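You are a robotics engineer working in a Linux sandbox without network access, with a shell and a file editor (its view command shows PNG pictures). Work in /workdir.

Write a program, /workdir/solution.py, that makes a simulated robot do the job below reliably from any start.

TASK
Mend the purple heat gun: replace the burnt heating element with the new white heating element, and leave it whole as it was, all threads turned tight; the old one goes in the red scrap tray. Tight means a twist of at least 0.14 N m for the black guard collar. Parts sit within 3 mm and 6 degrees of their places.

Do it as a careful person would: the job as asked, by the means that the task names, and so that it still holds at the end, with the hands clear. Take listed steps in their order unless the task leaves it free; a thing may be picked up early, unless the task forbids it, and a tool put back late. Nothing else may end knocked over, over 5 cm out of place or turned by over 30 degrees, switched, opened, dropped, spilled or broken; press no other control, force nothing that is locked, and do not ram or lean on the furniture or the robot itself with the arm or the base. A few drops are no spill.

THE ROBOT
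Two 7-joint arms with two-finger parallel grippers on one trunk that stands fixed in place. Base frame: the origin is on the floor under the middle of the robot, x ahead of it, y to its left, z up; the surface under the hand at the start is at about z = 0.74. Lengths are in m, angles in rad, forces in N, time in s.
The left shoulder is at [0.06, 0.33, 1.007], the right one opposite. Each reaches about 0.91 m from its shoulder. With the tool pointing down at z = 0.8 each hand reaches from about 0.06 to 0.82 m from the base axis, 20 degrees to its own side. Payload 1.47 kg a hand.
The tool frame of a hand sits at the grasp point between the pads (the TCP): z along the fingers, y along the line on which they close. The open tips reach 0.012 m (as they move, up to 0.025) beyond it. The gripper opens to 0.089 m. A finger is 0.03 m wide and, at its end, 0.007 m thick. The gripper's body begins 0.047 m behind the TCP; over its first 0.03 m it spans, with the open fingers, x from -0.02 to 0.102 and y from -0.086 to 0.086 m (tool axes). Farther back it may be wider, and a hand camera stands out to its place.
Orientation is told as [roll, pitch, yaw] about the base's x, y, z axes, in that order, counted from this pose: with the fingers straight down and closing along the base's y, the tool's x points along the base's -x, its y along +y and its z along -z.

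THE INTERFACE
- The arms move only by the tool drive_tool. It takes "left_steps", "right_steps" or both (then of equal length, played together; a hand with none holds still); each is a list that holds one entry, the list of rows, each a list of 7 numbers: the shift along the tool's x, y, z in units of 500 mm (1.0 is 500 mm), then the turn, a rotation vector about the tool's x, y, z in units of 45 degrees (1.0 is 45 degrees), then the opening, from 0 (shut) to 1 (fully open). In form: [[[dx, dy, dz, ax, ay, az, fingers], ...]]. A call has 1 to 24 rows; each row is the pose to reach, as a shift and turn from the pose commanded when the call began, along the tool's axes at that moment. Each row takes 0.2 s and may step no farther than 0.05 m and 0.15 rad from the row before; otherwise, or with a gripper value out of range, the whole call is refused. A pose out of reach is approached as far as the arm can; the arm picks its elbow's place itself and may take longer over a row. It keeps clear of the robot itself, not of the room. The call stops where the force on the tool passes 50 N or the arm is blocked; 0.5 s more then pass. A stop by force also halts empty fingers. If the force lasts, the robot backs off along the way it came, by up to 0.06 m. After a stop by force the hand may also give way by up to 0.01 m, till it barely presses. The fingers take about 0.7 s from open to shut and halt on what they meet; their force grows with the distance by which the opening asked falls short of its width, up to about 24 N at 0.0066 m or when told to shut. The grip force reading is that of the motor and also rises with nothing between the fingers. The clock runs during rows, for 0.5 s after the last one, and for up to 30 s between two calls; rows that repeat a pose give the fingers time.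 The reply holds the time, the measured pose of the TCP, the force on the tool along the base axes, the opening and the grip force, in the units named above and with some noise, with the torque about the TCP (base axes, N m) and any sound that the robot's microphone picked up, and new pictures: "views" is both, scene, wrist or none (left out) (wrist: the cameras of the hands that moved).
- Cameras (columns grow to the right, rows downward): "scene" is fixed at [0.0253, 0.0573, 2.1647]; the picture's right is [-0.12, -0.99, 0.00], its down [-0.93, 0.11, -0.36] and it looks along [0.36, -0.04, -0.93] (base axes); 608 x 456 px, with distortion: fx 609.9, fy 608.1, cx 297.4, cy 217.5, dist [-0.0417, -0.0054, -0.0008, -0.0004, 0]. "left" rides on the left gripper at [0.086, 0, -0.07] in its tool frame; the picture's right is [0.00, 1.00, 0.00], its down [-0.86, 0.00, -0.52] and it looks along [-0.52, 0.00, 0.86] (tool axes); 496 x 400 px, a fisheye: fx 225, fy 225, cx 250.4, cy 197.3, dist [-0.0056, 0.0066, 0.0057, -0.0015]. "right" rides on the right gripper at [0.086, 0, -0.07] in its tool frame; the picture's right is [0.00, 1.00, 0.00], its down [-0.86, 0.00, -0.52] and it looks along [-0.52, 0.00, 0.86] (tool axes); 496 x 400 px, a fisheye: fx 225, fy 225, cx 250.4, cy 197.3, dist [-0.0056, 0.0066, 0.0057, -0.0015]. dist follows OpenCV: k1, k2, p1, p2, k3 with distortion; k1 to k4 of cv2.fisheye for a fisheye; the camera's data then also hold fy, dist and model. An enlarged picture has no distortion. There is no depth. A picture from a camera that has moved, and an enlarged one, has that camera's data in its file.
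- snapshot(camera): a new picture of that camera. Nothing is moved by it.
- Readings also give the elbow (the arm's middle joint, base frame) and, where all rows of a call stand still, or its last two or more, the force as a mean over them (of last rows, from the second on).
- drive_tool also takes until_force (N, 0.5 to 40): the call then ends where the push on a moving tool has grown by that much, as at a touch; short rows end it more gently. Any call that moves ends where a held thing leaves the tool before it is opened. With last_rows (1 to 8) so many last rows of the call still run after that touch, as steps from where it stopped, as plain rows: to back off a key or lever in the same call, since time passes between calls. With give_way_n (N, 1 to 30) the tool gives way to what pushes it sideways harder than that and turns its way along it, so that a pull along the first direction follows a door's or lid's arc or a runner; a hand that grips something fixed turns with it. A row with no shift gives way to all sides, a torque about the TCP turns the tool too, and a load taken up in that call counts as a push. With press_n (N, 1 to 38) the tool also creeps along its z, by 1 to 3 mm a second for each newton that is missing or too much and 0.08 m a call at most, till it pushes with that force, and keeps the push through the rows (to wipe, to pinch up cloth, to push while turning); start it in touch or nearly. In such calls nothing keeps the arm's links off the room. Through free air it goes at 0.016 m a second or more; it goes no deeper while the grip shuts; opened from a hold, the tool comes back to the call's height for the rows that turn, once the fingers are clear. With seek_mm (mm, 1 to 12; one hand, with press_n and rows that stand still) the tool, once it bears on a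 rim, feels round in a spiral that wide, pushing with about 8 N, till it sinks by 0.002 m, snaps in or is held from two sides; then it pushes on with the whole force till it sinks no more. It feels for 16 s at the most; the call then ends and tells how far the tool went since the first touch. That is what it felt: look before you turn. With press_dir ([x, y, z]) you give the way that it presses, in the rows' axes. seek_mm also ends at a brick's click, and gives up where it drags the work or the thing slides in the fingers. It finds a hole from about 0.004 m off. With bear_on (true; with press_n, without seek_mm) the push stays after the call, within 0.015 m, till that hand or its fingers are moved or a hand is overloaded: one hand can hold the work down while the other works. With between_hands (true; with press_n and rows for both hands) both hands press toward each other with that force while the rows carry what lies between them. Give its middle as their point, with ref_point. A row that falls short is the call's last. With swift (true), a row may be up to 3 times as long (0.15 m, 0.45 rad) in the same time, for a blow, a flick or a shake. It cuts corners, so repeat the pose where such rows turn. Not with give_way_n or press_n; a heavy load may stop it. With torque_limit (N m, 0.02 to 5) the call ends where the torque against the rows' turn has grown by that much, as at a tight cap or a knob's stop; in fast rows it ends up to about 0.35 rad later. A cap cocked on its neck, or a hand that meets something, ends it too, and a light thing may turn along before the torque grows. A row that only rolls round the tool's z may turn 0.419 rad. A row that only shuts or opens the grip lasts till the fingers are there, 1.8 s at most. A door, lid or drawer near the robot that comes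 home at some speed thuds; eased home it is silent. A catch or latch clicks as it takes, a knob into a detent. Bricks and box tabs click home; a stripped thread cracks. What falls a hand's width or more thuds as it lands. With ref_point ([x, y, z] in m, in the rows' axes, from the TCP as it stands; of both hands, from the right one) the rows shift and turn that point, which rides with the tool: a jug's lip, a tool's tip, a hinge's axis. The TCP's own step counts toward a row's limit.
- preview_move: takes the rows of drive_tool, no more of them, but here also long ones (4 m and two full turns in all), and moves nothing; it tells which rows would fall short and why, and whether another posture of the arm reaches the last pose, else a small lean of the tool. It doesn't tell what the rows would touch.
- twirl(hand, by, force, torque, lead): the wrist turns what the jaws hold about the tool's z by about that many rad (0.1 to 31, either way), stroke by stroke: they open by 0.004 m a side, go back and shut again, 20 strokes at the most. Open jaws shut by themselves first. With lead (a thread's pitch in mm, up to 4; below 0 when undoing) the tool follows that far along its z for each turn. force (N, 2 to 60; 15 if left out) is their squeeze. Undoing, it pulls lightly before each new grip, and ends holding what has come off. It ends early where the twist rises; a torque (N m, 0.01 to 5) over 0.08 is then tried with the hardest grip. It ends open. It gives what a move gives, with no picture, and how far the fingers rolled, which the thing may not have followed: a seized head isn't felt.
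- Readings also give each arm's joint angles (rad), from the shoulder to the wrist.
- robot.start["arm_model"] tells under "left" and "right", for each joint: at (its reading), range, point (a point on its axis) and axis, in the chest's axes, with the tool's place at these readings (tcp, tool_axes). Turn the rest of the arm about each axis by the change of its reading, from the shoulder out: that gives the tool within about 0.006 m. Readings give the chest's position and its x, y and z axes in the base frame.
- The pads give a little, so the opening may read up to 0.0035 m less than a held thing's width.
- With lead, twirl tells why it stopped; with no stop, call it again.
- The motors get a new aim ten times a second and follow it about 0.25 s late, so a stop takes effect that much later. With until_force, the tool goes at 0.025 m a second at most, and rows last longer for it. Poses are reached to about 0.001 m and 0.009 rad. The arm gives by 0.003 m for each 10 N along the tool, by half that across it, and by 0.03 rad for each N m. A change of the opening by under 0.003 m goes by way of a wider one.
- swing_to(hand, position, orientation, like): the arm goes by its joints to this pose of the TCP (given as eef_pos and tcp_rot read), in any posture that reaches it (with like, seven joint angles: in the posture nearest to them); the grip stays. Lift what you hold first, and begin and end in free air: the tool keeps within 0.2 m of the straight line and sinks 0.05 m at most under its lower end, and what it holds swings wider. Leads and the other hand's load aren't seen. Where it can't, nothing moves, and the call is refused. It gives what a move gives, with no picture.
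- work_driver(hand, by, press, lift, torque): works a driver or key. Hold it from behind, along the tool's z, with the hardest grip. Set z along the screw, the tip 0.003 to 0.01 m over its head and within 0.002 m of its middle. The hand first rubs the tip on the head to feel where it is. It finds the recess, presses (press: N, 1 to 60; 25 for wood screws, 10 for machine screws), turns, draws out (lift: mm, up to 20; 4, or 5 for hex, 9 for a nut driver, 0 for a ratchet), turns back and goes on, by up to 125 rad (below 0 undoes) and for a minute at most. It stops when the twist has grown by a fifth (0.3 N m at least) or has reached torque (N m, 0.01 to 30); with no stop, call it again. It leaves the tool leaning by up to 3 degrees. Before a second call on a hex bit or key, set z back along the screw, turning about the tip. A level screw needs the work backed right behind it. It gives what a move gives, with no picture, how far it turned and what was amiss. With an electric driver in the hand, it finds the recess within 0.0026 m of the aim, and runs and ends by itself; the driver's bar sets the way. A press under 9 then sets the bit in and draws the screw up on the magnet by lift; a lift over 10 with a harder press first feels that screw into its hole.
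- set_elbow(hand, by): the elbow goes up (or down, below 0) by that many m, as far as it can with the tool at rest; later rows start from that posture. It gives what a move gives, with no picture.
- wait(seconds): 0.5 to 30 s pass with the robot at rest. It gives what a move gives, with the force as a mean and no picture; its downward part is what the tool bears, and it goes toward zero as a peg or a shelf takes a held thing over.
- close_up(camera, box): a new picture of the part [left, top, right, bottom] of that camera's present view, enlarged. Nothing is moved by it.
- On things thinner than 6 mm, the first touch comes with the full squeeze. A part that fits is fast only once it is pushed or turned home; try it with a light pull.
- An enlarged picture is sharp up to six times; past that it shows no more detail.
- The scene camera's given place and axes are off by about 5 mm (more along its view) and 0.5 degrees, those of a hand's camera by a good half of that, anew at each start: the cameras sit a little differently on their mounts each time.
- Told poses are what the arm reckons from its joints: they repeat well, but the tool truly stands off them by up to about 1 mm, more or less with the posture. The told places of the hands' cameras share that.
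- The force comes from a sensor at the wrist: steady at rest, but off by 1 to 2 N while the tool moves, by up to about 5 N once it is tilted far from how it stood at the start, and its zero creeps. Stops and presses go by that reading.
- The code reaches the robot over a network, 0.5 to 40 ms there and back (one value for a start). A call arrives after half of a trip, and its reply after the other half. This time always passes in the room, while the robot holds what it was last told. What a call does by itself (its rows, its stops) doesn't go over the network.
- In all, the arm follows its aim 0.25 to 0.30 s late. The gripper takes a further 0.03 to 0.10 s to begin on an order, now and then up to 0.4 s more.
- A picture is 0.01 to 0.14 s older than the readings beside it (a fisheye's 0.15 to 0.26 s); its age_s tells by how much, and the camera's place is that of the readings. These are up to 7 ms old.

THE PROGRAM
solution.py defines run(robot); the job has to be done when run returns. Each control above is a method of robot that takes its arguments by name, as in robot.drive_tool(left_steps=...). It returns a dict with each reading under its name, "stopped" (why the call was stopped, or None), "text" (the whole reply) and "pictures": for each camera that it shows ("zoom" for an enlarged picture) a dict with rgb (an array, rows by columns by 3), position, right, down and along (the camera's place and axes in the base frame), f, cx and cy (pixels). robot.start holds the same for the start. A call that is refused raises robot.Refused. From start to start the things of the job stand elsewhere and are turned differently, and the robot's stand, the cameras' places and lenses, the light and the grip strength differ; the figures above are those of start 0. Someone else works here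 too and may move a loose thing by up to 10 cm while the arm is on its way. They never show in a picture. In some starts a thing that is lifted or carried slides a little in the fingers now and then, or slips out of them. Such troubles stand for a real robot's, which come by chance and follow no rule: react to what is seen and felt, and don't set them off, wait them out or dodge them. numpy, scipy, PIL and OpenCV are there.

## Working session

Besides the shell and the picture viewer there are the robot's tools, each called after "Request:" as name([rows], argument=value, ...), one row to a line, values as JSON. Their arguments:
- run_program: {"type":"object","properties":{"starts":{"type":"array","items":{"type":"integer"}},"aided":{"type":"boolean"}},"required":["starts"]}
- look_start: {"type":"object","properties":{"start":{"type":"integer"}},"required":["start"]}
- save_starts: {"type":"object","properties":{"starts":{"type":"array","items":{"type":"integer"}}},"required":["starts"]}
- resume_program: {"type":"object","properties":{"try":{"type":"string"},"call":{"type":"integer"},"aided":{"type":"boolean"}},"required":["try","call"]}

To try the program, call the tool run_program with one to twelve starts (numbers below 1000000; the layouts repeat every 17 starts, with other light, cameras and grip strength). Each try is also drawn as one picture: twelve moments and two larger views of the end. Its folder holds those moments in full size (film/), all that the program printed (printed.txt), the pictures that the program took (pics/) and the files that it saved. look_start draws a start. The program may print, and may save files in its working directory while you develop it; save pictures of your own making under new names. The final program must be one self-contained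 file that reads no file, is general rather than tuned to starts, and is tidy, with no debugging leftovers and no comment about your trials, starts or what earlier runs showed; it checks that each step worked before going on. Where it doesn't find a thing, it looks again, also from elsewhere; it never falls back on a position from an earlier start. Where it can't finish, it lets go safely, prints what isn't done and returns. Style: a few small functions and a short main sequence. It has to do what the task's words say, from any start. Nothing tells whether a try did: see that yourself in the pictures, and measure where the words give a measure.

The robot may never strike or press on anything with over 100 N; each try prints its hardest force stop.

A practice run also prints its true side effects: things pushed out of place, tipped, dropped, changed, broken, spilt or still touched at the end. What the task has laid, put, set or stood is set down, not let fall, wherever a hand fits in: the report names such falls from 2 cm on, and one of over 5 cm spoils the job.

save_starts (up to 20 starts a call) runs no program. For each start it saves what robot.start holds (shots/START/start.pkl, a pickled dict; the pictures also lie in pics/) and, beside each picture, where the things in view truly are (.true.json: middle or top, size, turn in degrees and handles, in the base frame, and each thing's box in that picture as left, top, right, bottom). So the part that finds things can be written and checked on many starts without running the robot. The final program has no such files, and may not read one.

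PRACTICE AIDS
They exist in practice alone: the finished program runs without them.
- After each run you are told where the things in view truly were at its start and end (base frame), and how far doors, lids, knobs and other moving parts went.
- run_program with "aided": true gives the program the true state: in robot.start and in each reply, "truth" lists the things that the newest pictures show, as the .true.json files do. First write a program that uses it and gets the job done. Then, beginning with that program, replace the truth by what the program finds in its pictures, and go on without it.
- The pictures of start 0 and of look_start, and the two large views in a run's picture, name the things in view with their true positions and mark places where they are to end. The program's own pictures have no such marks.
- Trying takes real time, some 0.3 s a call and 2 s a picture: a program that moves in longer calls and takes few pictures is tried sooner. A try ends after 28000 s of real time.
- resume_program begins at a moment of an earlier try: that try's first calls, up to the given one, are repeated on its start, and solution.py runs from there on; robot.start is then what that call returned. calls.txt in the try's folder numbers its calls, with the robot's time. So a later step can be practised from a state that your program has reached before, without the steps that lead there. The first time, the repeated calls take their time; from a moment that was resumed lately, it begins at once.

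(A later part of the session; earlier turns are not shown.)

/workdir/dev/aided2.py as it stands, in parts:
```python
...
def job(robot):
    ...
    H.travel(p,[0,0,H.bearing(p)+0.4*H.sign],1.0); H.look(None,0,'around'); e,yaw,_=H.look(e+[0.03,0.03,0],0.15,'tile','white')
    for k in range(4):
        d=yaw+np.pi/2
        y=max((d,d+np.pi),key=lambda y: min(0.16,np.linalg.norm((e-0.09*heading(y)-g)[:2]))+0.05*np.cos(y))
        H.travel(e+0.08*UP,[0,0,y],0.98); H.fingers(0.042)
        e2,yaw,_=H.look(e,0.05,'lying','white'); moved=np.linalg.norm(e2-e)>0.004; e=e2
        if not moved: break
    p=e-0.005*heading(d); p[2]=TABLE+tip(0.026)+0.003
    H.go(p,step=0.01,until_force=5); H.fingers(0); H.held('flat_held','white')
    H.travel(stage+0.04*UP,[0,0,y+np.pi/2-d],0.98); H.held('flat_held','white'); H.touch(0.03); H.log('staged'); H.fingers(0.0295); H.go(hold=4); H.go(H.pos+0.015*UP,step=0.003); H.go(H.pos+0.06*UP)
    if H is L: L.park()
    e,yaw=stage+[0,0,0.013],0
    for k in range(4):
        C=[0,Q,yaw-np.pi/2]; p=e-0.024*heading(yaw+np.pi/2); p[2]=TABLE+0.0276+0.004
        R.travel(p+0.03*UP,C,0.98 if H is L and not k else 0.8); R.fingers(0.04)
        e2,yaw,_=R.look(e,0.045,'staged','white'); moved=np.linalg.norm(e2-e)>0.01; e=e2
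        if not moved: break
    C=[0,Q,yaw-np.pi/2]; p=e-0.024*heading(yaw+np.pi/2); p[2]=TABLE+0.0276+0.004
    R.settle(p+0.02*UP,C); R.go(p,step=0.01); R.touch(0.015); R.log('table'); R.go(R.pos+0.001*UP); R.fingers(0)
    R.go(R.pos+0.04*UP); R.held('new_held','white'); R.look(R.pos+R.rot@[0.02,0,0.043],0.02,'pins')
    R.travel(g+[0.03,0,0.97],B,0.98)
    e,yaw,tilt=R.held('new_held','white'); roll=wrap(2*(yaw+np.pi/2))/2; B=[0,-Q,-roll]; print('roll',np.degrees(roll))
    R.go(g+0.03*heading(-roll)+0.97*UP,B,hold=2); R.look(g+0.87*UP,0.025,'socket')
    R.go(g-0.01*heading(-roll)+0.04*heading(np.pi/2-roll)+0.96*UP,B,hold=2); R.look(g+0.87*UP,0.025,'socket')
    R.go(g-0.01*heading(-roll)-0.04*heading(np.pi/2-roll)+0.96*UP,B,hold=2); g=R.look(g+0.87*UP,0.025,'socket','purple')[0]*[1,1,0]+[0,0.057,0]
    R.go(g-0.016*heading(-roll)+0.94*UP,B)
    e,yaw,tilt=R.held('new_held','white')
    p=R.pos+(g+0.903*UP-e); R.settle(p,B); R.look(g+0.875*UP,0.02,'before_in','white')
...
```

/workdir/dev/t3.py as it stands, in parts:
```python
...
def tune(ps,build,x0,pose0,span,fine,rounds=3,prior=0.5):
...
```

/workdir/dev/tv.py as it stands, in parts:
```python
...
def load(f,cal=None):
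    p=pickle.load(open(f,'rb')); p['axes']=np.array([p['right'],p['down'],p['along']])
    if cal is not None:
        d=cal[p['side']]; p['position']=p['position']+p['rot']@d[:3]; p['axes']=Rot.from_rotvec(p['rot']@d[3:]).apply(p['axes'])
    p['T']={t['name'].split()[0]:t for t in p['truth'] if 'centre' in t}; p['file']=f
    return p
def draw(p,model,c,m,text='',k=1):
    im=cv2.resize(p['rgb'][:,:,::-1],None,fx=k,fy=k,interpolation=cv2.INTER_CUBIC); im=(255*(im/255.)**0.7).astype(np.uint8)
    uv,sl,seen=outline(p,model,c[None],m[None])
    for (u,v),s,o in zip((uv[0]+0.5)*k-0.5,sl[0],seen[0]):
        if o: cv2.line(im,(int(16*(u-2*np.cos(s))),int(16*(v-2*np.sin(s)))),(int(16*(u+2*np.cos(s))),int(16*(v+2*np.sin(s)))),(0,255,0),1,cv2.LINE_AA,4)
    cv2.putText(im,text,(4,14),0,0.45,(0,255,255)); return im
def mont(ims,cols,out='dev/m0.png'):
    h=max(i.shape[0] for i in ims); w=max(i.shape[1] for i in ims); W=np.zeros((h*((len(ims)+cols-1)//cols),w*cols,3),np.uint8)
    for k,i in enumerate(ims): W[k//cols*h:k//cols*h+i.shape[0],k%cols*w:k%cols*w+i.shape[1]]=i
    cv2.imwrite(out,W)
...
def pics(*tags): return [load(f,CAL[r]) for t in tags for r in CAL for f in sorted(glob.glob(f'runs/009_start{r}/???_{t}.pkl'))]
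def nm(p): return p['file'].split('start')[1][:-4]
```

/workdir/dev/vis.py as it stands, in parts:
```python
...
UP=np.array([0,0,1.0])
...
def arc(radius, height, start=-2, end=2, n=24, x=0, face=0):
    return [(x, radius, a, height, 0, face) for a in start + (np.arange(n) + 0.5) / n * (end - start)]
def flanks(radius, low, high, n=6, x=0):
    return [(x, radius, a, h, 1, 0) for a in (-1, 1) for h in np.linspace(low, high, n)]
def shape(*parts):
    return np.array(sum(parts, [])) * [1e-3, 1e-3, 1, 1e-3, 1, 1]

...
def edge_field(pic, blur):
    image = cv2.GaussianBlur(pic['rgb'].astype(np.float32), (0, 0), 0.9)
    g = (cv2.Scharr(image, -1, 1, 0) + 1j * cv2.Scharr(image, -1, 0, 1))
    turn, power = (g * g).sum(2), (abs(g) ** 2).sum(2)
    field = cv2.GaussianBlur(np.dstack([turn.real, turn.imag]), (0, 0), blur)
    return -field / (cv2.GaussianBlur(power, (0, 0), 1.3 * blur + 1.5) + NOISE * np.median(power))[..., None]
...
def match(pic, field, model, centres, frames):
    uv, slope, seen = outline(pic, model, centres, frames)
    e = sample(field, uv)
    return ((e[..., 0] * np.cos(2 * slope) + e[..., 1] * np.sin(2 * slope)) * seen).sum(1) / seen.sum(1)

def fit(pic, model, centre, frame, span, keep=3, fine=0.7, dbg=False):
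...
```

View /workdir/dev/m0.png

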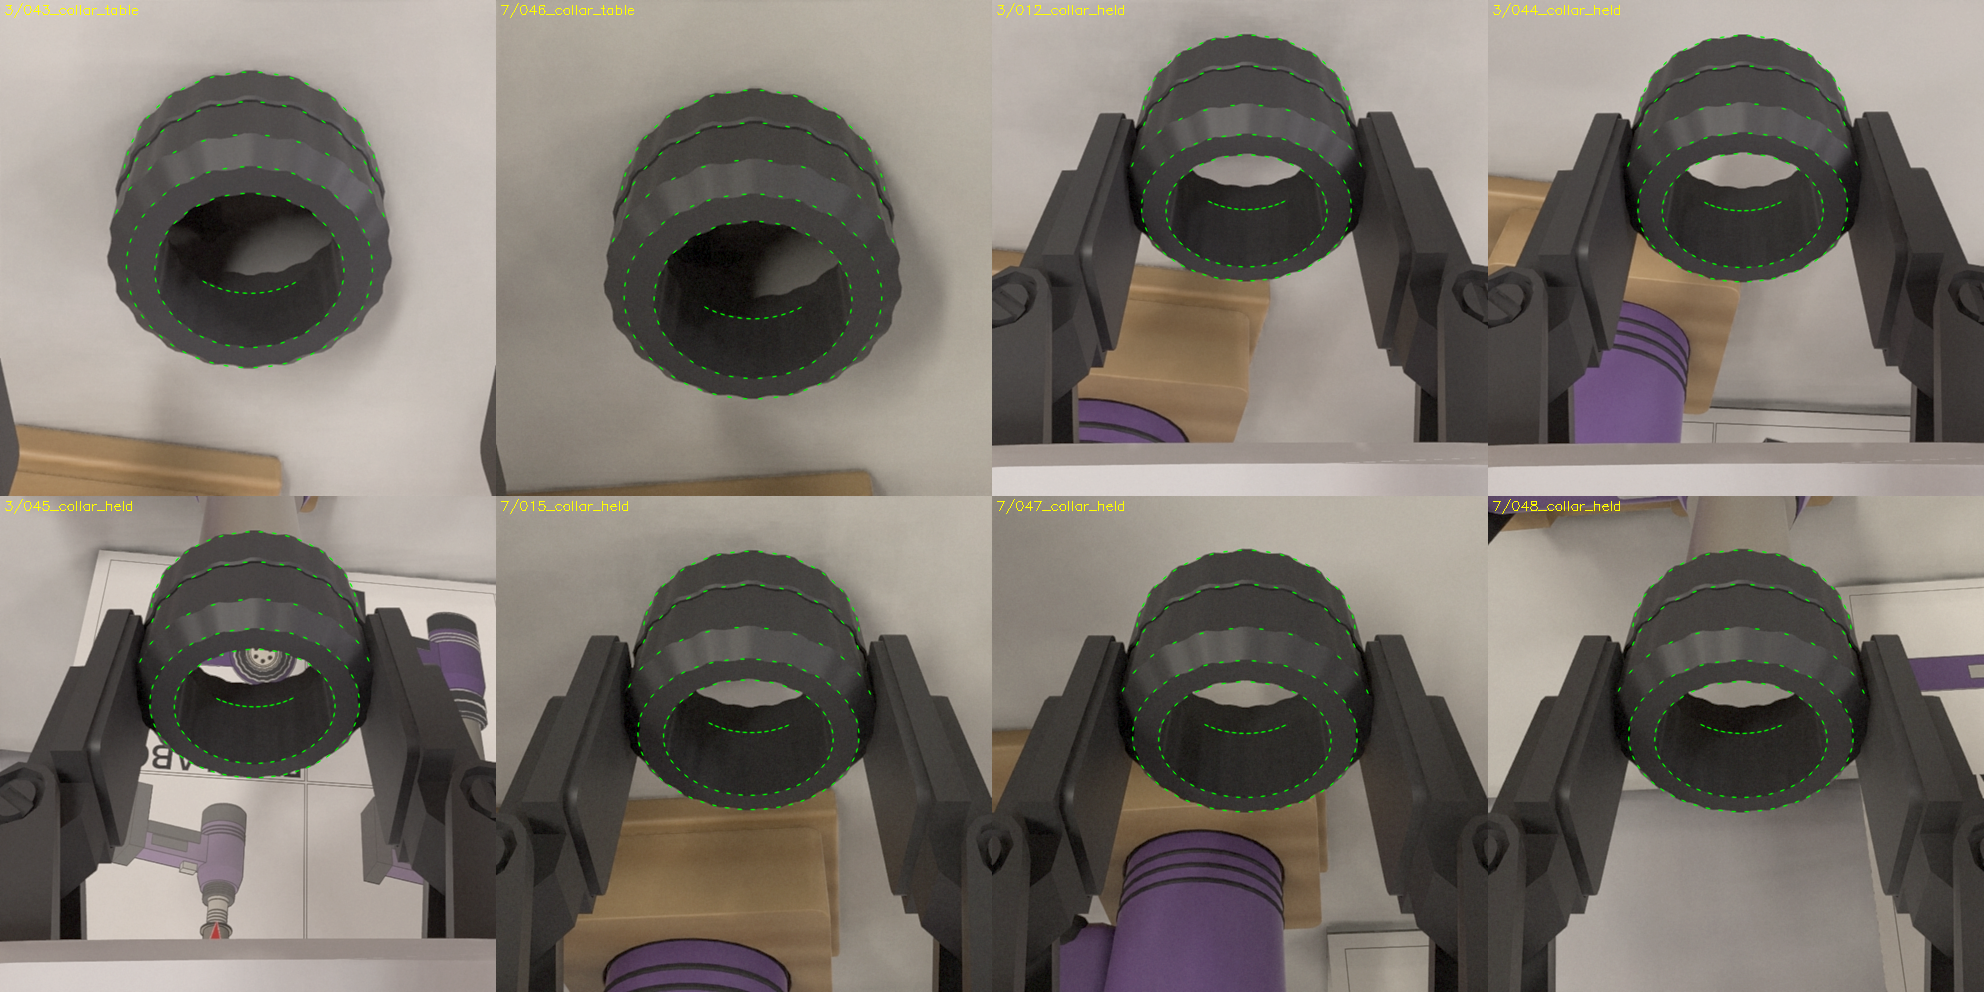

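```bash
cd /workdir; cat >> dev/tv.py <<'E'
def eframe(p,name):
    t=p['T'][name]; y=np.radians(t['yaw'])
    if t['tilt']>45:
        z=-np.array([np.cos(y+np.pi/2),np.sin(y+np.pi/2),0]); x=np.cross(UP,z); return np.array(t['centre']),np.array([x,UP,z]).T
    return np.array(t['centre']),Rot.from_euler('z',y).as_matrix()
E
cat > dev/t4.py <<'E'
from t3 import *
def B(x):
    rings=[arc(x[0],x[1]+k*x[2]/7+s*x[3]/2,-0.6,0.6,6) for k in range(8) for s in (-1,1)]
    pins=[flanks(x[4],-28.5,-22,5,x=s*x[5])+arc(x[6],x[7],-0.7,0.7,6,x=s*x[5]) for s in (-1,1)]
    return shape(*rings,*pins,flanks(x[8],-18.5,27,10),arc(x[8],x[9],-0.9,0.9,12),arc(x[8],x[9],1.1,2.9,8,face=-1),arc(x[10],x[11],-0.9,0.9,10))
ps=[p for p in pics('lying','staged','pins','new_in','before_in','tray2') if '7/029' not in nm(p) and '11/' not in nm(p)]
who=lambda p:'burnt' if 'tray' in p['tag'] else 'white'
ims=tune(ps,B,[13.3,-7,29,1.1,1.6,6.5,0.8,-30.5,13,-19.5,12,30],lambda p:eframe(p,who(p)),lambda p:[3,3,3,3,3,25],0.8,prior=0,rounds=3)
mont(ims[:12],4)
E
python dev/t4.py
```

```text
0 [ 13.25  -6.88  28.76   1.25   1.66   6.52   0.48 -30.6   12.99 -19.57  11.9   31.63] 0.9351884932988772
1 [ 13.24  -6.86  28.7    1.27   1.72   6.58   0.37 -30.61  13.03 -19.57  11.83  31.56] 0.9696638703881817
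2 [ 13.25  -6.84  28.64   1.27   1.76   6.59   0.28 -30.62  13.05 -19.58  11.76  31.52] 0.9843137800063262
3/023_lying 1.37 tool [-0.32 -0.16  1.61] [0.63 0.04 2.7 ]
7/026_lying 1.29 tool [ 0.62 -0.19  0.92] [ 1.35 -0.36  8.92]
3/026_staged 1.34 tool [-2.45 -1.96  1.62] [ 1.77 -0.16 12.91]
7/030_staged 1.23 tool [-1.99  2.05  1.82] [ 1.8  -0.32  4.18]
3/028_pins 0.93 tool [-2.21 -1.29  1.53] [ 1.42 -0.02 11.84]
7/032_pins 0.72 tool [-1.68  0.99  1.98] [ 1.74 -0.1   0.36]
3/036_new_in 1.23 tool [-0.64 -0.8   2.03] [-0.65  0.59 -9.33]
7/040_new_in 1.27 tool [-1.13  0.51  2.86] [-1.81  0.04  1.18]
3/034_before_in 0.82 tool [ 0.08 -0.57  0.95] [ 1.13 -0.95  0.28]
7/038_before_in 0.56 tool [-1.53 -0.18  2.34] [1.23 0.22 0.65]
3/020_tray2 0.52 tool [-3.48 -1.77  0.69] [-2.97  0.78 21.09]
7/023_tray2 0.58 tool [-3.31  1.79  0.93] [ -2.98   0.69 -13.51]
```

View /workdir/dev/m0.png

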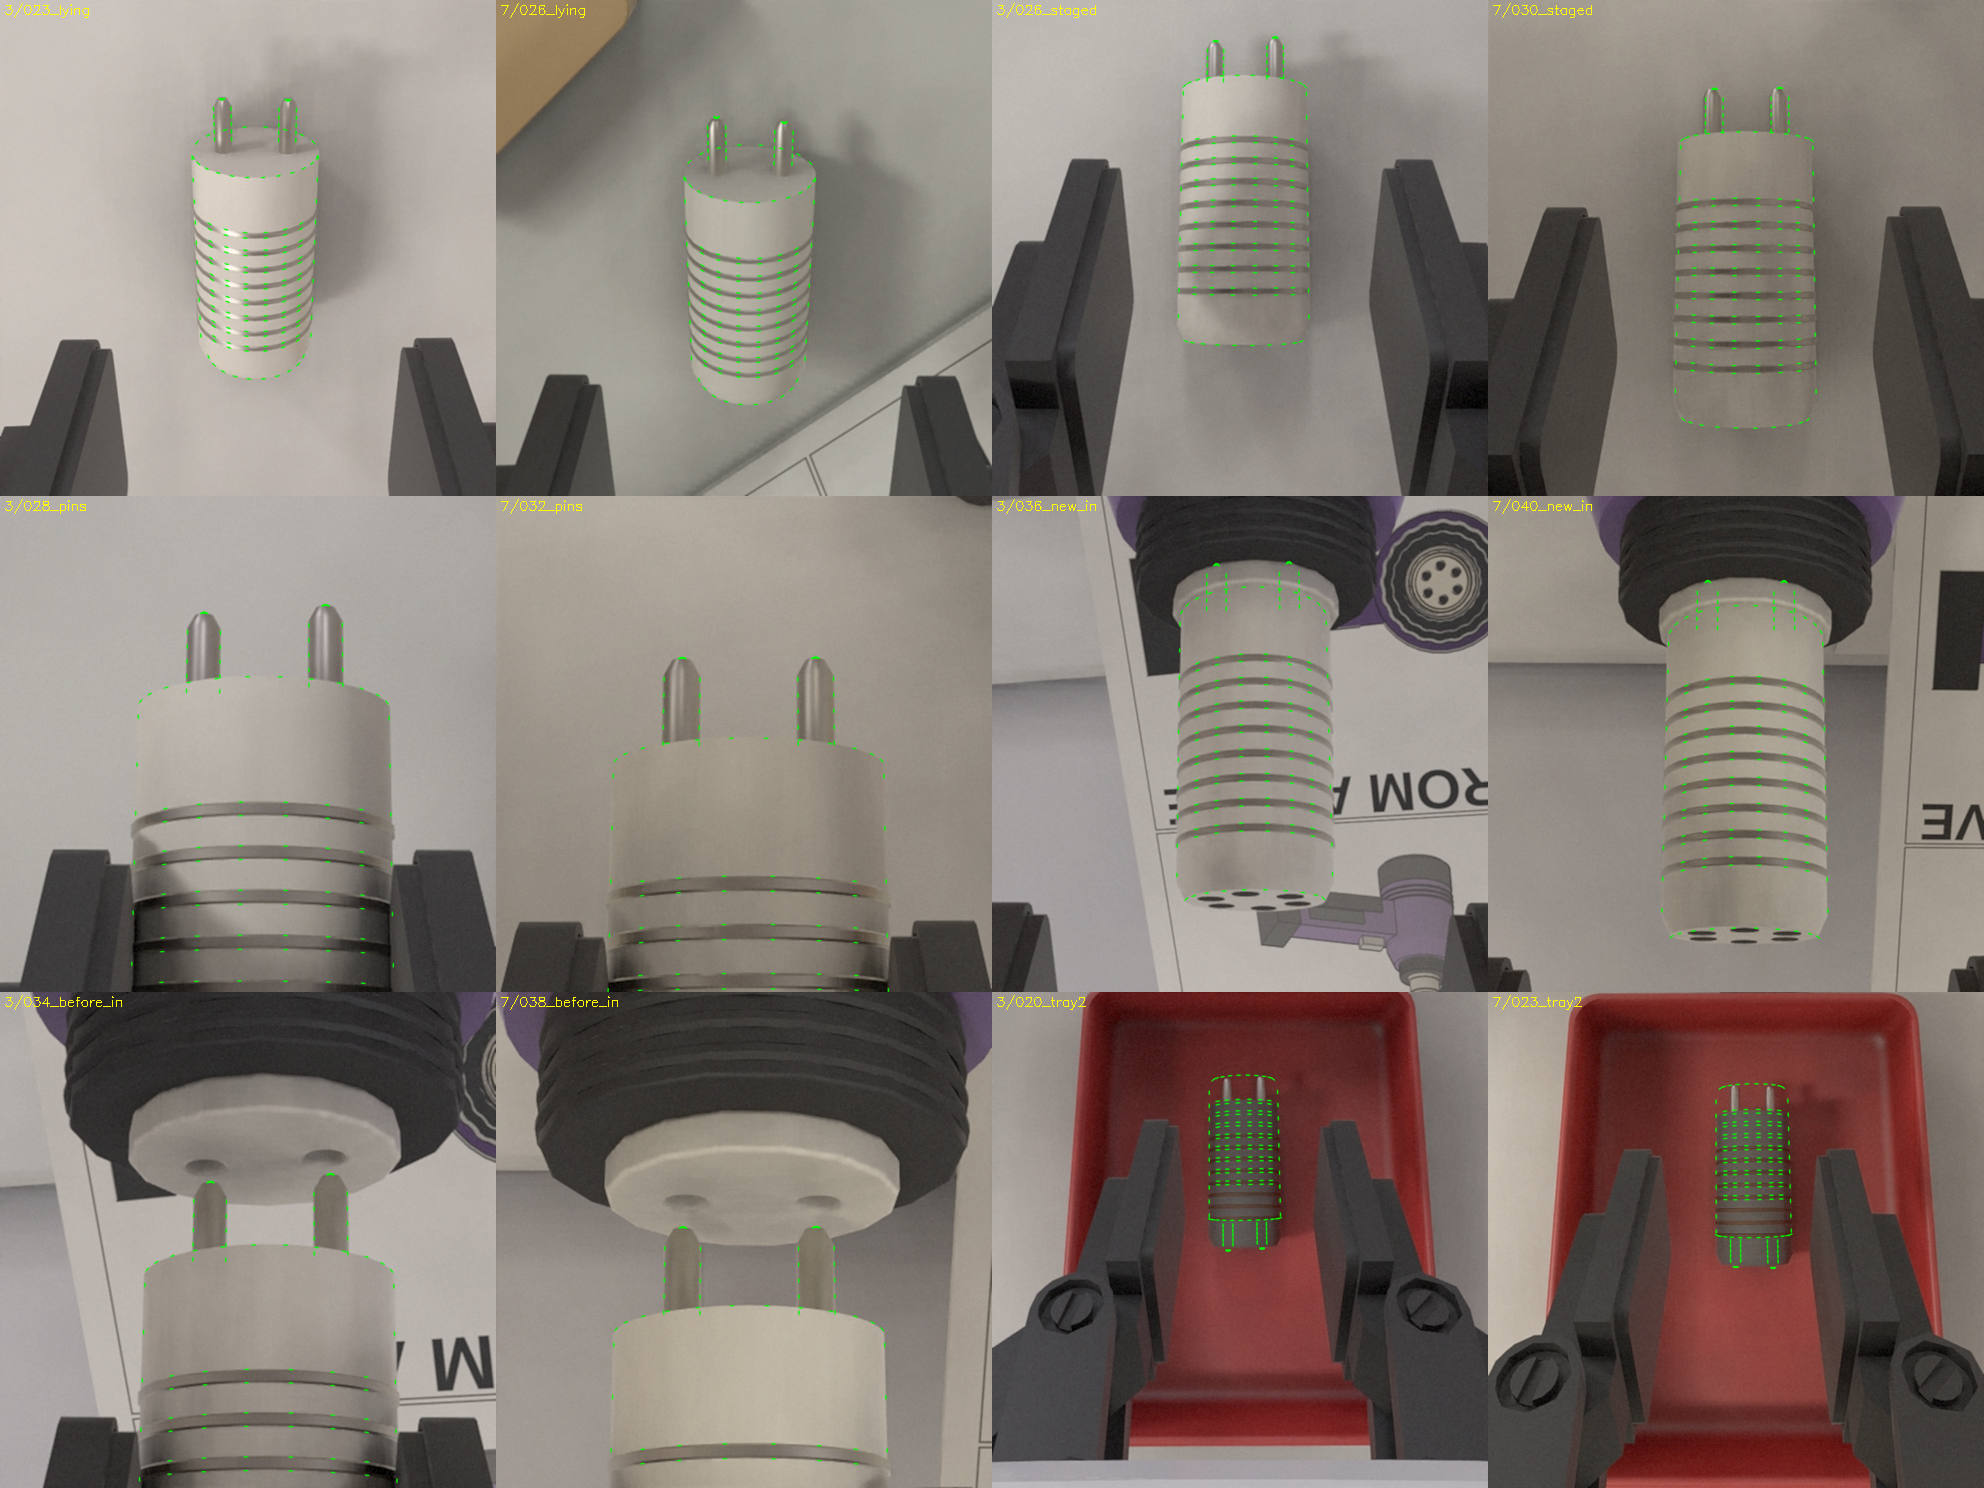

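```bash
cd /workdir; cat > dev/t4.py <<'E'
from t3 import *
def B(x):
    rings=[arc(x[0],x[1]+k*x[2]/7+s*x[3]/2,-0.65,0.65,6) for k in range(8) for s in (-1,1)]
    pins=[flanks(x[4],-28.5,-22.5,5,x=s*x[5])+arc(0.6,x[7],-0.7,0.7,6,x=s*x[5]) for s in (-1,1)]
    return shape(*rings,*pins,flanks(x[8],-18.5,-8,6),flanks(x[6],-4,20,4),flanks(x[12],22,27,3),arc(x[8],x[9],-0.9,0.9,12),arc(x[8],x[9],1.1,2.9,8,face=-1),arc(x[10],x[11],-0.9,0.9,10))
ps=[p for p in pics('lying','staged','pins','new_in','before_in','flat_held','new_held') if '7/029' not in nm(p) and '11/' not in nm(p) and '7/028' not in nm(p)]
x=np.array([13.25,-6.84,28.64,1.27,1.76,6.59,13.05,-30.62,13.05,-19.58,11.76,31.52,13.05])*0.98
span=[3,3,3,3,3,25]
F=[edge_field(p,0.8) for p in ps]
for r in range(4):
    out=[fit(p,B(x),*eframe(p,'white'),span,keep=2,fine=0.8) for p in ps]
    ray=[(o[1]-p['position'])/np.linalg.norm(o[1]-p['position']) for o,p in zip(out,ps)]
    dep=np.array([(o[1]-eframe(p,'white')[0])@a/np.linalg.norm(o[1]-p['position']) for o,p,a in zip(out,ps,ray)]); k=np.median(dep)
    x=x/(1+k); poses=[(p['position']+(o[1]-p['position'])/(1+k),o[2]) for o,p in zip(out,ps)]
    cost=lambda x:-np.mean([match(p,e,B(x),c[None],m[None])[0] for p,e,(c,m) in zip(ps,F,poses)])
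    x=minimize(cost,x,method='Powell',bounds=[(a-0.5,a+0.5) for a in x],options=dict(maxiter=3,xtol=0.02)).x
    print(r,k,x,-cost(x))
for p,o in zip(ps,out): print(nm(p),round(o[0],2),o[3][:3]*1000,np.degrees(o[3][3:]),p['T']['white']['tilt'],p['T']['white']['yaw'])
E
python dev/t4.py
```

```text
0 -0.0063220714473665235 [ 13.03  -6.73  28.2    1.24   1.75   6.5   12.87 -30.21  12.92 -19.3   11.66  31.07  12.86] 1.1300598095347718
1 -0.0010820851447310694 [ 13.02  -6.74  28.23   1.23   1.76   6.52  12.9  -30.25  12.96 -19.31  11.67  31.09  12.89] 1.1342292042694837
2 -6.15436461076777e-05 [ 13.02  -6.73  28.21   1.23   1.76   6.52  12.9  -30.26  12.97 -19.31  11.66  31.09  12.88] 1.135607872599545
3 -0.00042746303934545034 [ 13.01  -6.73  28.2    1.23   1.76   6.53  12.91 -30.28  12.98 -19.32  11.65  31.1   12.88] 1.1367806270767336
3/023_lying 1.27 [-0.1   0.48 -0.77] [0.47 0.05 1.63] 90 3.0
7/026_lying 1.26 [-0.17  0.49 -1.3 ] [ 1.   -0.38 -0.05] 90 47.0
3/026_staged 1.39 [-2.01 -0.69  0.91] [ 1.61 -0.15 11.3 ] 90 0.0
7/030_staged 1.32 [ 1.7  -0.31  0.31] [ 1.64 -0.09  1.3 ] 90 7.0
3/028_pins 0.96 [-1.31 -0.51  0.91] [ 0.72 -0.05 12.48] 90 0.0
7/032_pins 0.72 [ 0.99 -0.89  0.01] [ 1.24 -0.09  0.17] 90 7.0
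3/036_new_in 1.26 [-0.16  2.    0.51] [ -1.74   0.46 -11.13] 0 90.0
7/040_new_in 1.27 [ 0.42  0.13 -0.16] [-2.58  0.1   0.91] 0 90.0
3/034_before_in 0.86 [-0.26  1.35 -0.39] [ 0.63 -0.77  0.51] 1 90.0
7/038_before_in 0.63 [-0.21 -1.39 -0.47] [0.96 0.13 0.84] 0 91.0
3/024_flat_held 1.05 [-0.24  0.61 -0.86] [ 0.56 -0.07 14.76] 90 3.0
3/025_flat_held 1.09 [-0.27  0.75 -0.5 ] [ 0.89 -0.18 11.31] 90 0.0
7/027_flat_held 0.94 [ 0.4   0.39 -0.52] [0.93 0.1  1.82] 90 47.0
3/027_new_held 1.35 [-1.33 -1.2   0.66] [ 1.64 -0.07 12.11] 90 0.0
3/029_new_held 1.18 [-0.22  0.27  0.13] [ 1.26 -0.56  1.07] 0 102.0
3/033_new_held 1.32 [-0.46  1.06 -0.21] [ 0.92 -0.78  0.97] 1 90.0
7/031_new_held 1.27 [ 0.98 -0.72 -0.04] [ 1.86 -0.08  0.47] 90 7.0
7/033_new_held 1.24 [ 0.21 -1.72 -0.68] [1.65 0.29 3.21] 0 89.0
7/037_new_held 1.19 [-0.31 -2.07 -1.16] [ 1.62 -0.2   3.89] 0 90.0
```

```bash
cd /workdir; cat > dev/t4.py <<'E'
from t3 import *
def B(x):
    rings=[arc(x[0],x[1]+k*x[2]/7+s*x[3]/2+x[13]*k*(7-k)/12,-0.65,0.65,6) for k in range(8) for s in (-1,1)]
    pins=[flanks(x[4],-28.5,-22.5,5,x=s*x[5])+arc(0.6,x[7],-0.7,0.7,6,x=s*x[5]) for s in (-1,1)]
    return shape(*rings,*pins,flanks(x[8],-18.5,-8,6),flanks(x[6],-4,20,4),flanks(x[12],22,27,3),arc(x[8],x[9],-0.9,0.9,12),arc(x[8],x[9],1.1,2.9,8,face=-1),arc(x[10],x[11],-0.9,0.9,10))
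ps=[p for p in pics('lying','staged','pins','new_in','flat_held','new_held') if nm(p)[:5] not in '7/029 7/028 3/029 3/033 7/033 7/037' and '11/' not in nm(p)]
x=np.array([13.01,-6.73,28.2,1.23,1.76,6.53,12.91,-30.28,12.98,-19.32,11.65,31.1,12.88,0])
span=[3,3,3,0,3,25]
F=[edge_field(p,0.8) for p in ps]
for r in range(6):
    out=[fit(p,B(x),*eframe(p,'white'),span,keep=2,fine=0.8) for p in ps]
    ray=[(o[1]-p['position'])/np.linalg.norm(o[1]-p['position']) for o,p in zip(out,ps)]
    dep=np.array([(o[1]-eframe(p,'white')[0])@a/np.linalg.norm(o[1]-p['position']) for o,p,a in zip(out,ps,ray)]); k=np.mean(dep)
    x=x/(1+k); poses=[(p['position']+(o[1]-p['position'])/(1+k),o[2]) for o,p in zip(out,ps)]
    cost=lambda x:-np.mean([match(p,e,B(x),c[None],m[None])[0] for p,e,(c,m) in zip(ps,F,poses)])
    x=minimize(cost,x,method='Powell',bounds=[(a-0.5,a+0.5) for a in x],options=dict(maxiter=3,xtol=0.02)).x
    print(r,round(k,4),x,-cost(x))
out=[fit(p,B(x),*eframe(p,'white'),[3,3,3,4,3,25],keep=2,fine=0.8) for p in ps]
for p,o in zip(ps,out): print(nm(p),round(o[0],2),o[3][:3]*1000,np.degrees(o[3][3:]),p['T']['white']['tilt'],p['T']['white']['yaw'])
mont([draw(p,B(x),o[1],o[2],k=2) for p,o in zip(ps,out) if nm(p)[:5] in '3/026 3/027'],2)
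E
python dev/t4.py
```

```text
0 0.0014 [ 12.97  -6.7   28.11   1.2    1.76   6.52  12.92 -30.32  13.05 -19.28  11.45  30.94  12.91   0.02] 1.1301659383884142
1 -0.0007 [ 12.97  -6.67  28.09   1.2    1.76   6.51  12.94 -30.44  13.04 -19.3   11.48  30.89  12.89   0.03] 1.1459433605019336
2 -0.0007 [ 12.95  -6.66  28.09   1.21   1.78   6.52  12.95 -30.54  13.05 -19.29  11.5   30.86  12.9    0.03] 1.158956916613957
3 -0.0007 [ 12.94  -6.66  28.09   1.21   1.78   6.53  12.94 -30.59  13.06 -19.3   11.49  30.87  12.9    0.04] 1.1661043026886997
4 -0.0001 [ 12.92  -6.66  28.08   1.2    1.78   6.53  12.93 -30.6   13.05 -19.31  11.46  30.87  12.89   0.05] 1.166684398298001
5 -0.0003 [ 12.91  -6.66  28.08   1.2    1.78   6.53  12.94 -30.62  13.05 -19.32  11.44  30.89  12.9    0.05] 1.1679663661431237
3/023_lying 1.31 [-0.11  0.42 -0.63] [0.04 0.11 7.07] 90 3.0
7/026_lying 1.28 [-0.2   0.38 -1.1 ] [ 0.4  -0.45  6.46] 90 47.0
3/026_staged 1.41 [-1.96 -0.04  1.2 ] [ 0.28 -0.02 11.64] 90 0.0
7/030_staged 1.36 [ 1.7  -0.02  0.52] [ 0.37 -0.06 -0.07] 90 7.0
3/028_pins 0.99 [-1.34 -0.6   1.01] [-0.31 -0.12 11.67] 90 0.0
7/032_pins 0.72 [ 0.98 -0.62  0.24] [-0.1  -0.11  0.11] 90 7.0
3/036_new_in 1.25 [-0.17  1.8   0.06] [-0.4   0.15  7.23] 0 90.0
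7/040_new_in 1.17 [0.4  1.21 0.32] [-3.56  0.12  1.01] 0 90.0
3/024_flat_held 1.07 [-0.23  0.57 -0.75] [0.02 0.01 7.79] 90 3.0
3/025_flat_held 1.1 [-0.26  0.57 -0.19] [ 0.28 -0.17  7.51] 90 0.0
7/027_flat_held 0.94 [ 0.39  0.36 -0.43] [0.32 0.15 8.41] 90 47.0
3/027_new_held 1.34 [-1.36 -0.78  0.91] [ 0.35 -0.09 11.56] 90 0.0
7/031_new_held 1.26 [ 0.97 -0.52  0.17] [ 0.58 -0.11 -0.07] 90 7.0
```

View /workdir/dev/m0.png

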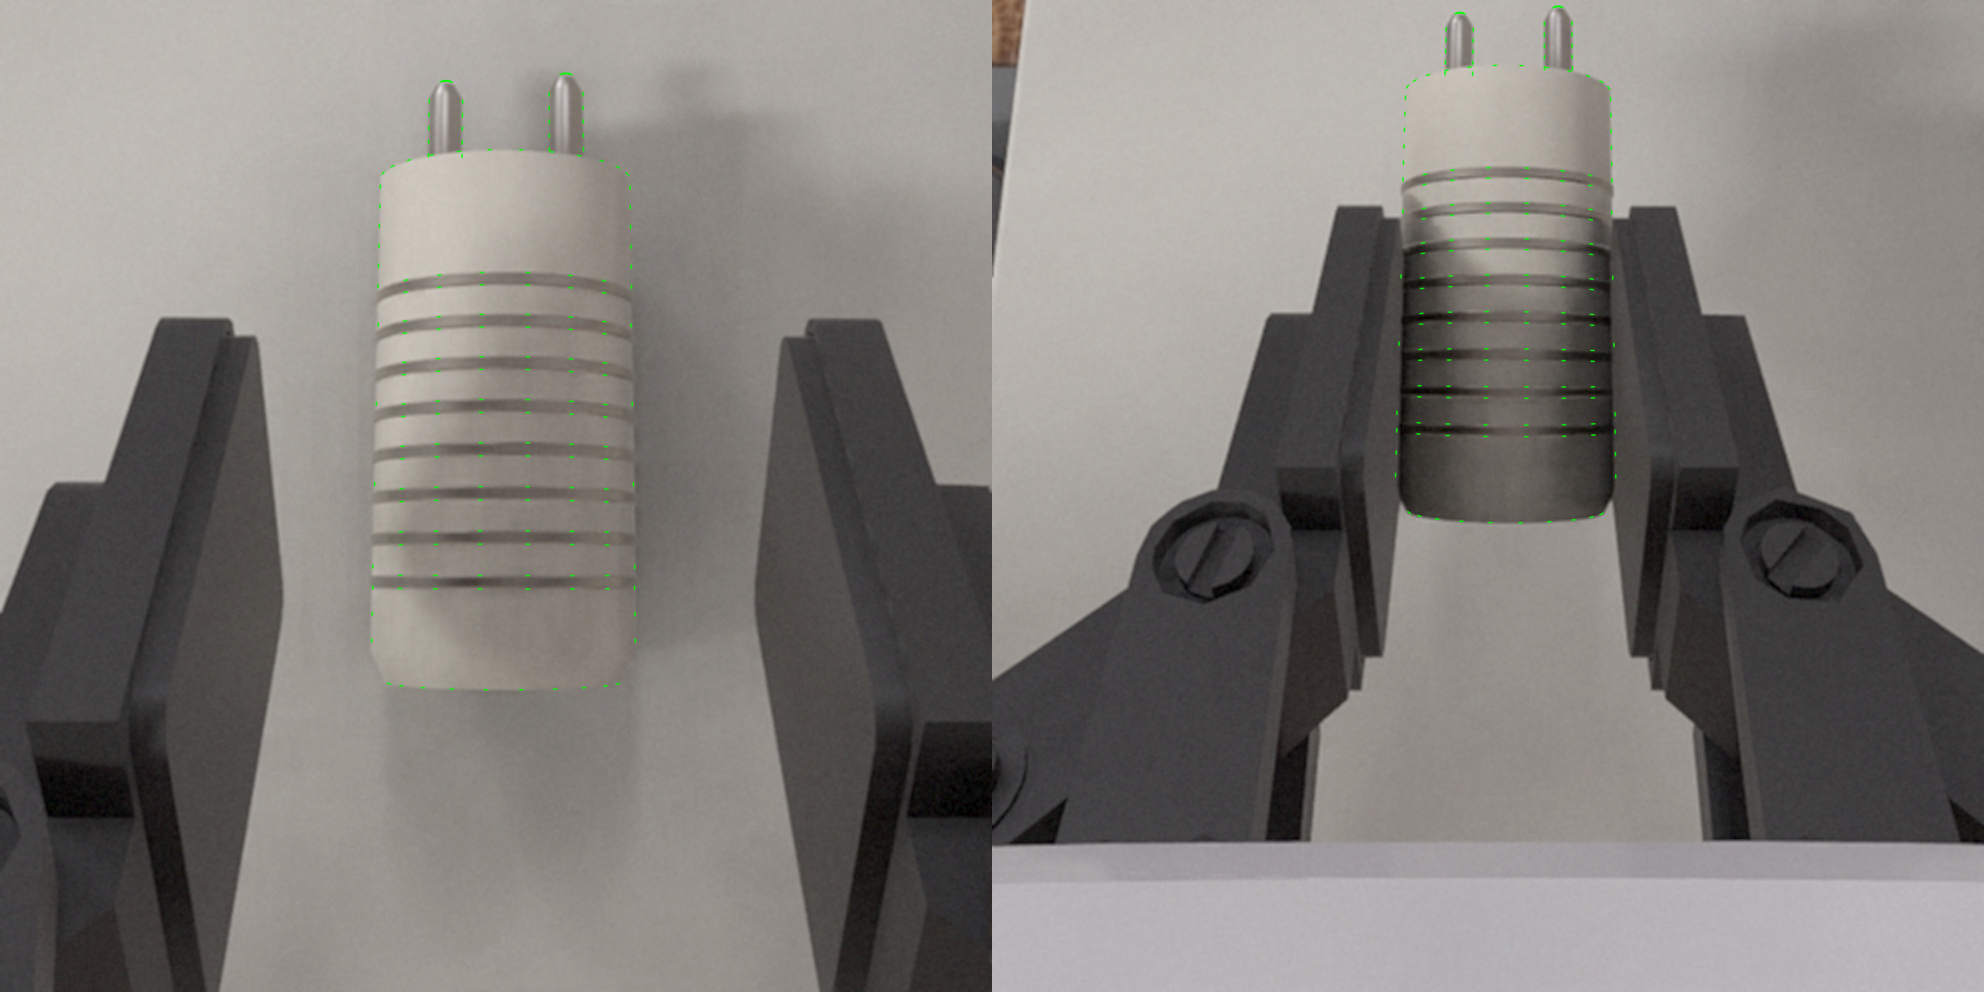

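```bash
cd /workdir; cat >> dev/tv.py <<'E'
TUBE=shape(arc(15,33,n=48),arc(16.5,33,n=32),flanks(16.5,-25,28),arc(20.5,-31,-1,1,12))
COLLAR=shape(arc(26.7,-15,-0.9,0.9,24),arc(25.5,-3.5,-0.8,0.8,16),arc(25.8,10.8,-0.8,0.8,12),arc(22,15,n=48),arc(16.9,15,n=40))
def pin(x): return flanks(1.75,-28.5,-22.5,5,x)+arc(0.6,-30.5,-0.6,0.6,6,x,1)+arc(0.7,-30.5,1.4,2.6,6,x,-1)+arc(1.75,-19.3,-0.7,0.7,5,x,-1)
ELEMENT=shape(*[arc(13,4*k+h,-0.65,0.65,6) for k in range(8) for h in (-7.25,-6.05)],pin(-6.5),pin(6.5),flanks(13,-18.5,27,12),arc(13,-19.3,-0.9,0.9,12),arc(13,-19.3,1.1,2.9,8,face=-1),arc(11.4,30.8,-0.9,0.9,10),arc(11.4,30.8,1.1,2.9,12,face=1))
E
cat > dev/t5.py <<'E'
from t3 import *
B=lambda x:shape(arc(x[0],0,n=48),arc(x[1],x[2],-0.9,0.9,20),arc(x[3],0,n=16,x=-6.5),arc(x[3],0,n=16,x=6.5),arc(x[4],x[5],1,3,24))
ps=pics('socket')
ims=tune(ps,B,[14.2,14.4,-4,2.25,20.5,-4],lambda p:(np.array(p['T']['purple']['centre'])*[1,1,0]+[0,0.057,0.87],Rot.from_euler('z',np.pi/2).as_matrix()),lambda p:[3,3,3,0,0,20],1.0)
for p in pics('lying','staged','flat_held','new_top','old','new_in'):
    w='burnt' if p['tag']=='old' else 'white'; up=p['T'][w]['tilt']<45
    s,c,m,q=fit(p,ELEMENT,*eframe(p,w),[4,4,4,0,0,0] if up else [6,2,6,0,15,90],keep=4); print(nm(p),round(s,2),q[:3]*1000,np.degrees(q[3:]))
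    if p['tag'] in('new_top','old'): ims.append(draw(p,ELEMENT,c,m,nm(p)))
mont(ims,4)
E
python dev/t5.py
```

```text
0 [14.24 14.02 -3.58  2.14 20.6  -4.  ] 0.8783259484870477
1 [14.3  14.2  -3.07  1.98 20.62 -3.78] 1.3720175174013864
2 [14.29 14.22 -3.07  1.98 20.61 -3.76] 1.388948851581167
3/030_socket 1.65 tool [ 1.18 -0.68 -1.23] [ 0.    0.   -0.01]
3/031_socket 1.46 tool [ 0.99 -0.84 -1.71] [ 0.    0.   -0.22]
3/032_socket 1.45 tool [ 0.77 -0.97 -2.47] [ 0.    0.   -0.14]
7/034_socket 1.58 tool [-0.17 -0.12  0.26] [0.   0.   0.58]
7/035_socket 1.4 tool [-0.02 -0.26  0.72] [0.   0.   0.93]
7/036_socket 1.5 tool [0.16 0.01 0.29] [0.   0.   0.65]
3/023_lying 1.38 [-0.1   0.43 -0.66] [0.   0.06 1.6 ]
7/026_lying 1.31 [-0.17  0.12 -0.91] [ 0.   -0.45 -0.77]
11/026_lying 1.45 [-0.49  0.55  0.5 ] [ 0.    0.46 -0.01]
3/026_staged 1.51 [-1.95  0.34  1.35] [ 0.   -0.   11.62]
7/029_staged 1.25 [1.82 0.59 0.58] [ 0.    0.07 15.86]
7/030_staged 1.37 [1.73 0.42 0.65] [ 0.   -0.04  0.42]
3/024_flat_held 1.1 [-0.26  0.48 -0.65] [ 0.   -0.19 -0.44]
3/025_flat_held 1.11 [-0.27  0.33  0.09] [ 0.   -0.32 -0.27]
7/027_flat_held 0.94 [ 0.4  -0.1   0.11] [0.   0.06 1.6 ]
7/028_flat_held 1.1 [ 0.03 -0.27 -0.06] [ 0.   -0.46  0.89]
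11/027_flat_held 0.94 [-0.66  0.63  0.47] [ 0.    0.56 57.35]
3/040_new_top 0.76 [0.27 0.93 0.92] [0. 0. 0.]
7/043_new_top 0.55 [ 0.57  2.6  -2.51] [0. 0. 0.]
3/016_old 0.98 [ 0.27 -1.86 -0.36] [0. 0. 0.]
7/019_old 1.03 [ 0.32  0.58 -0.72] [0. 0. 0.]
11/019_old 1.19 [-0.28 -1.8  -0.85] [0. 0. 0.]
3/036_new_in 1.2 [-0.18  1.62  0.01] [0. 0. 0.]
7/040_new_in 1.27 [ 0.48 -1.19 -1.13] [0. 0. 0.]
```

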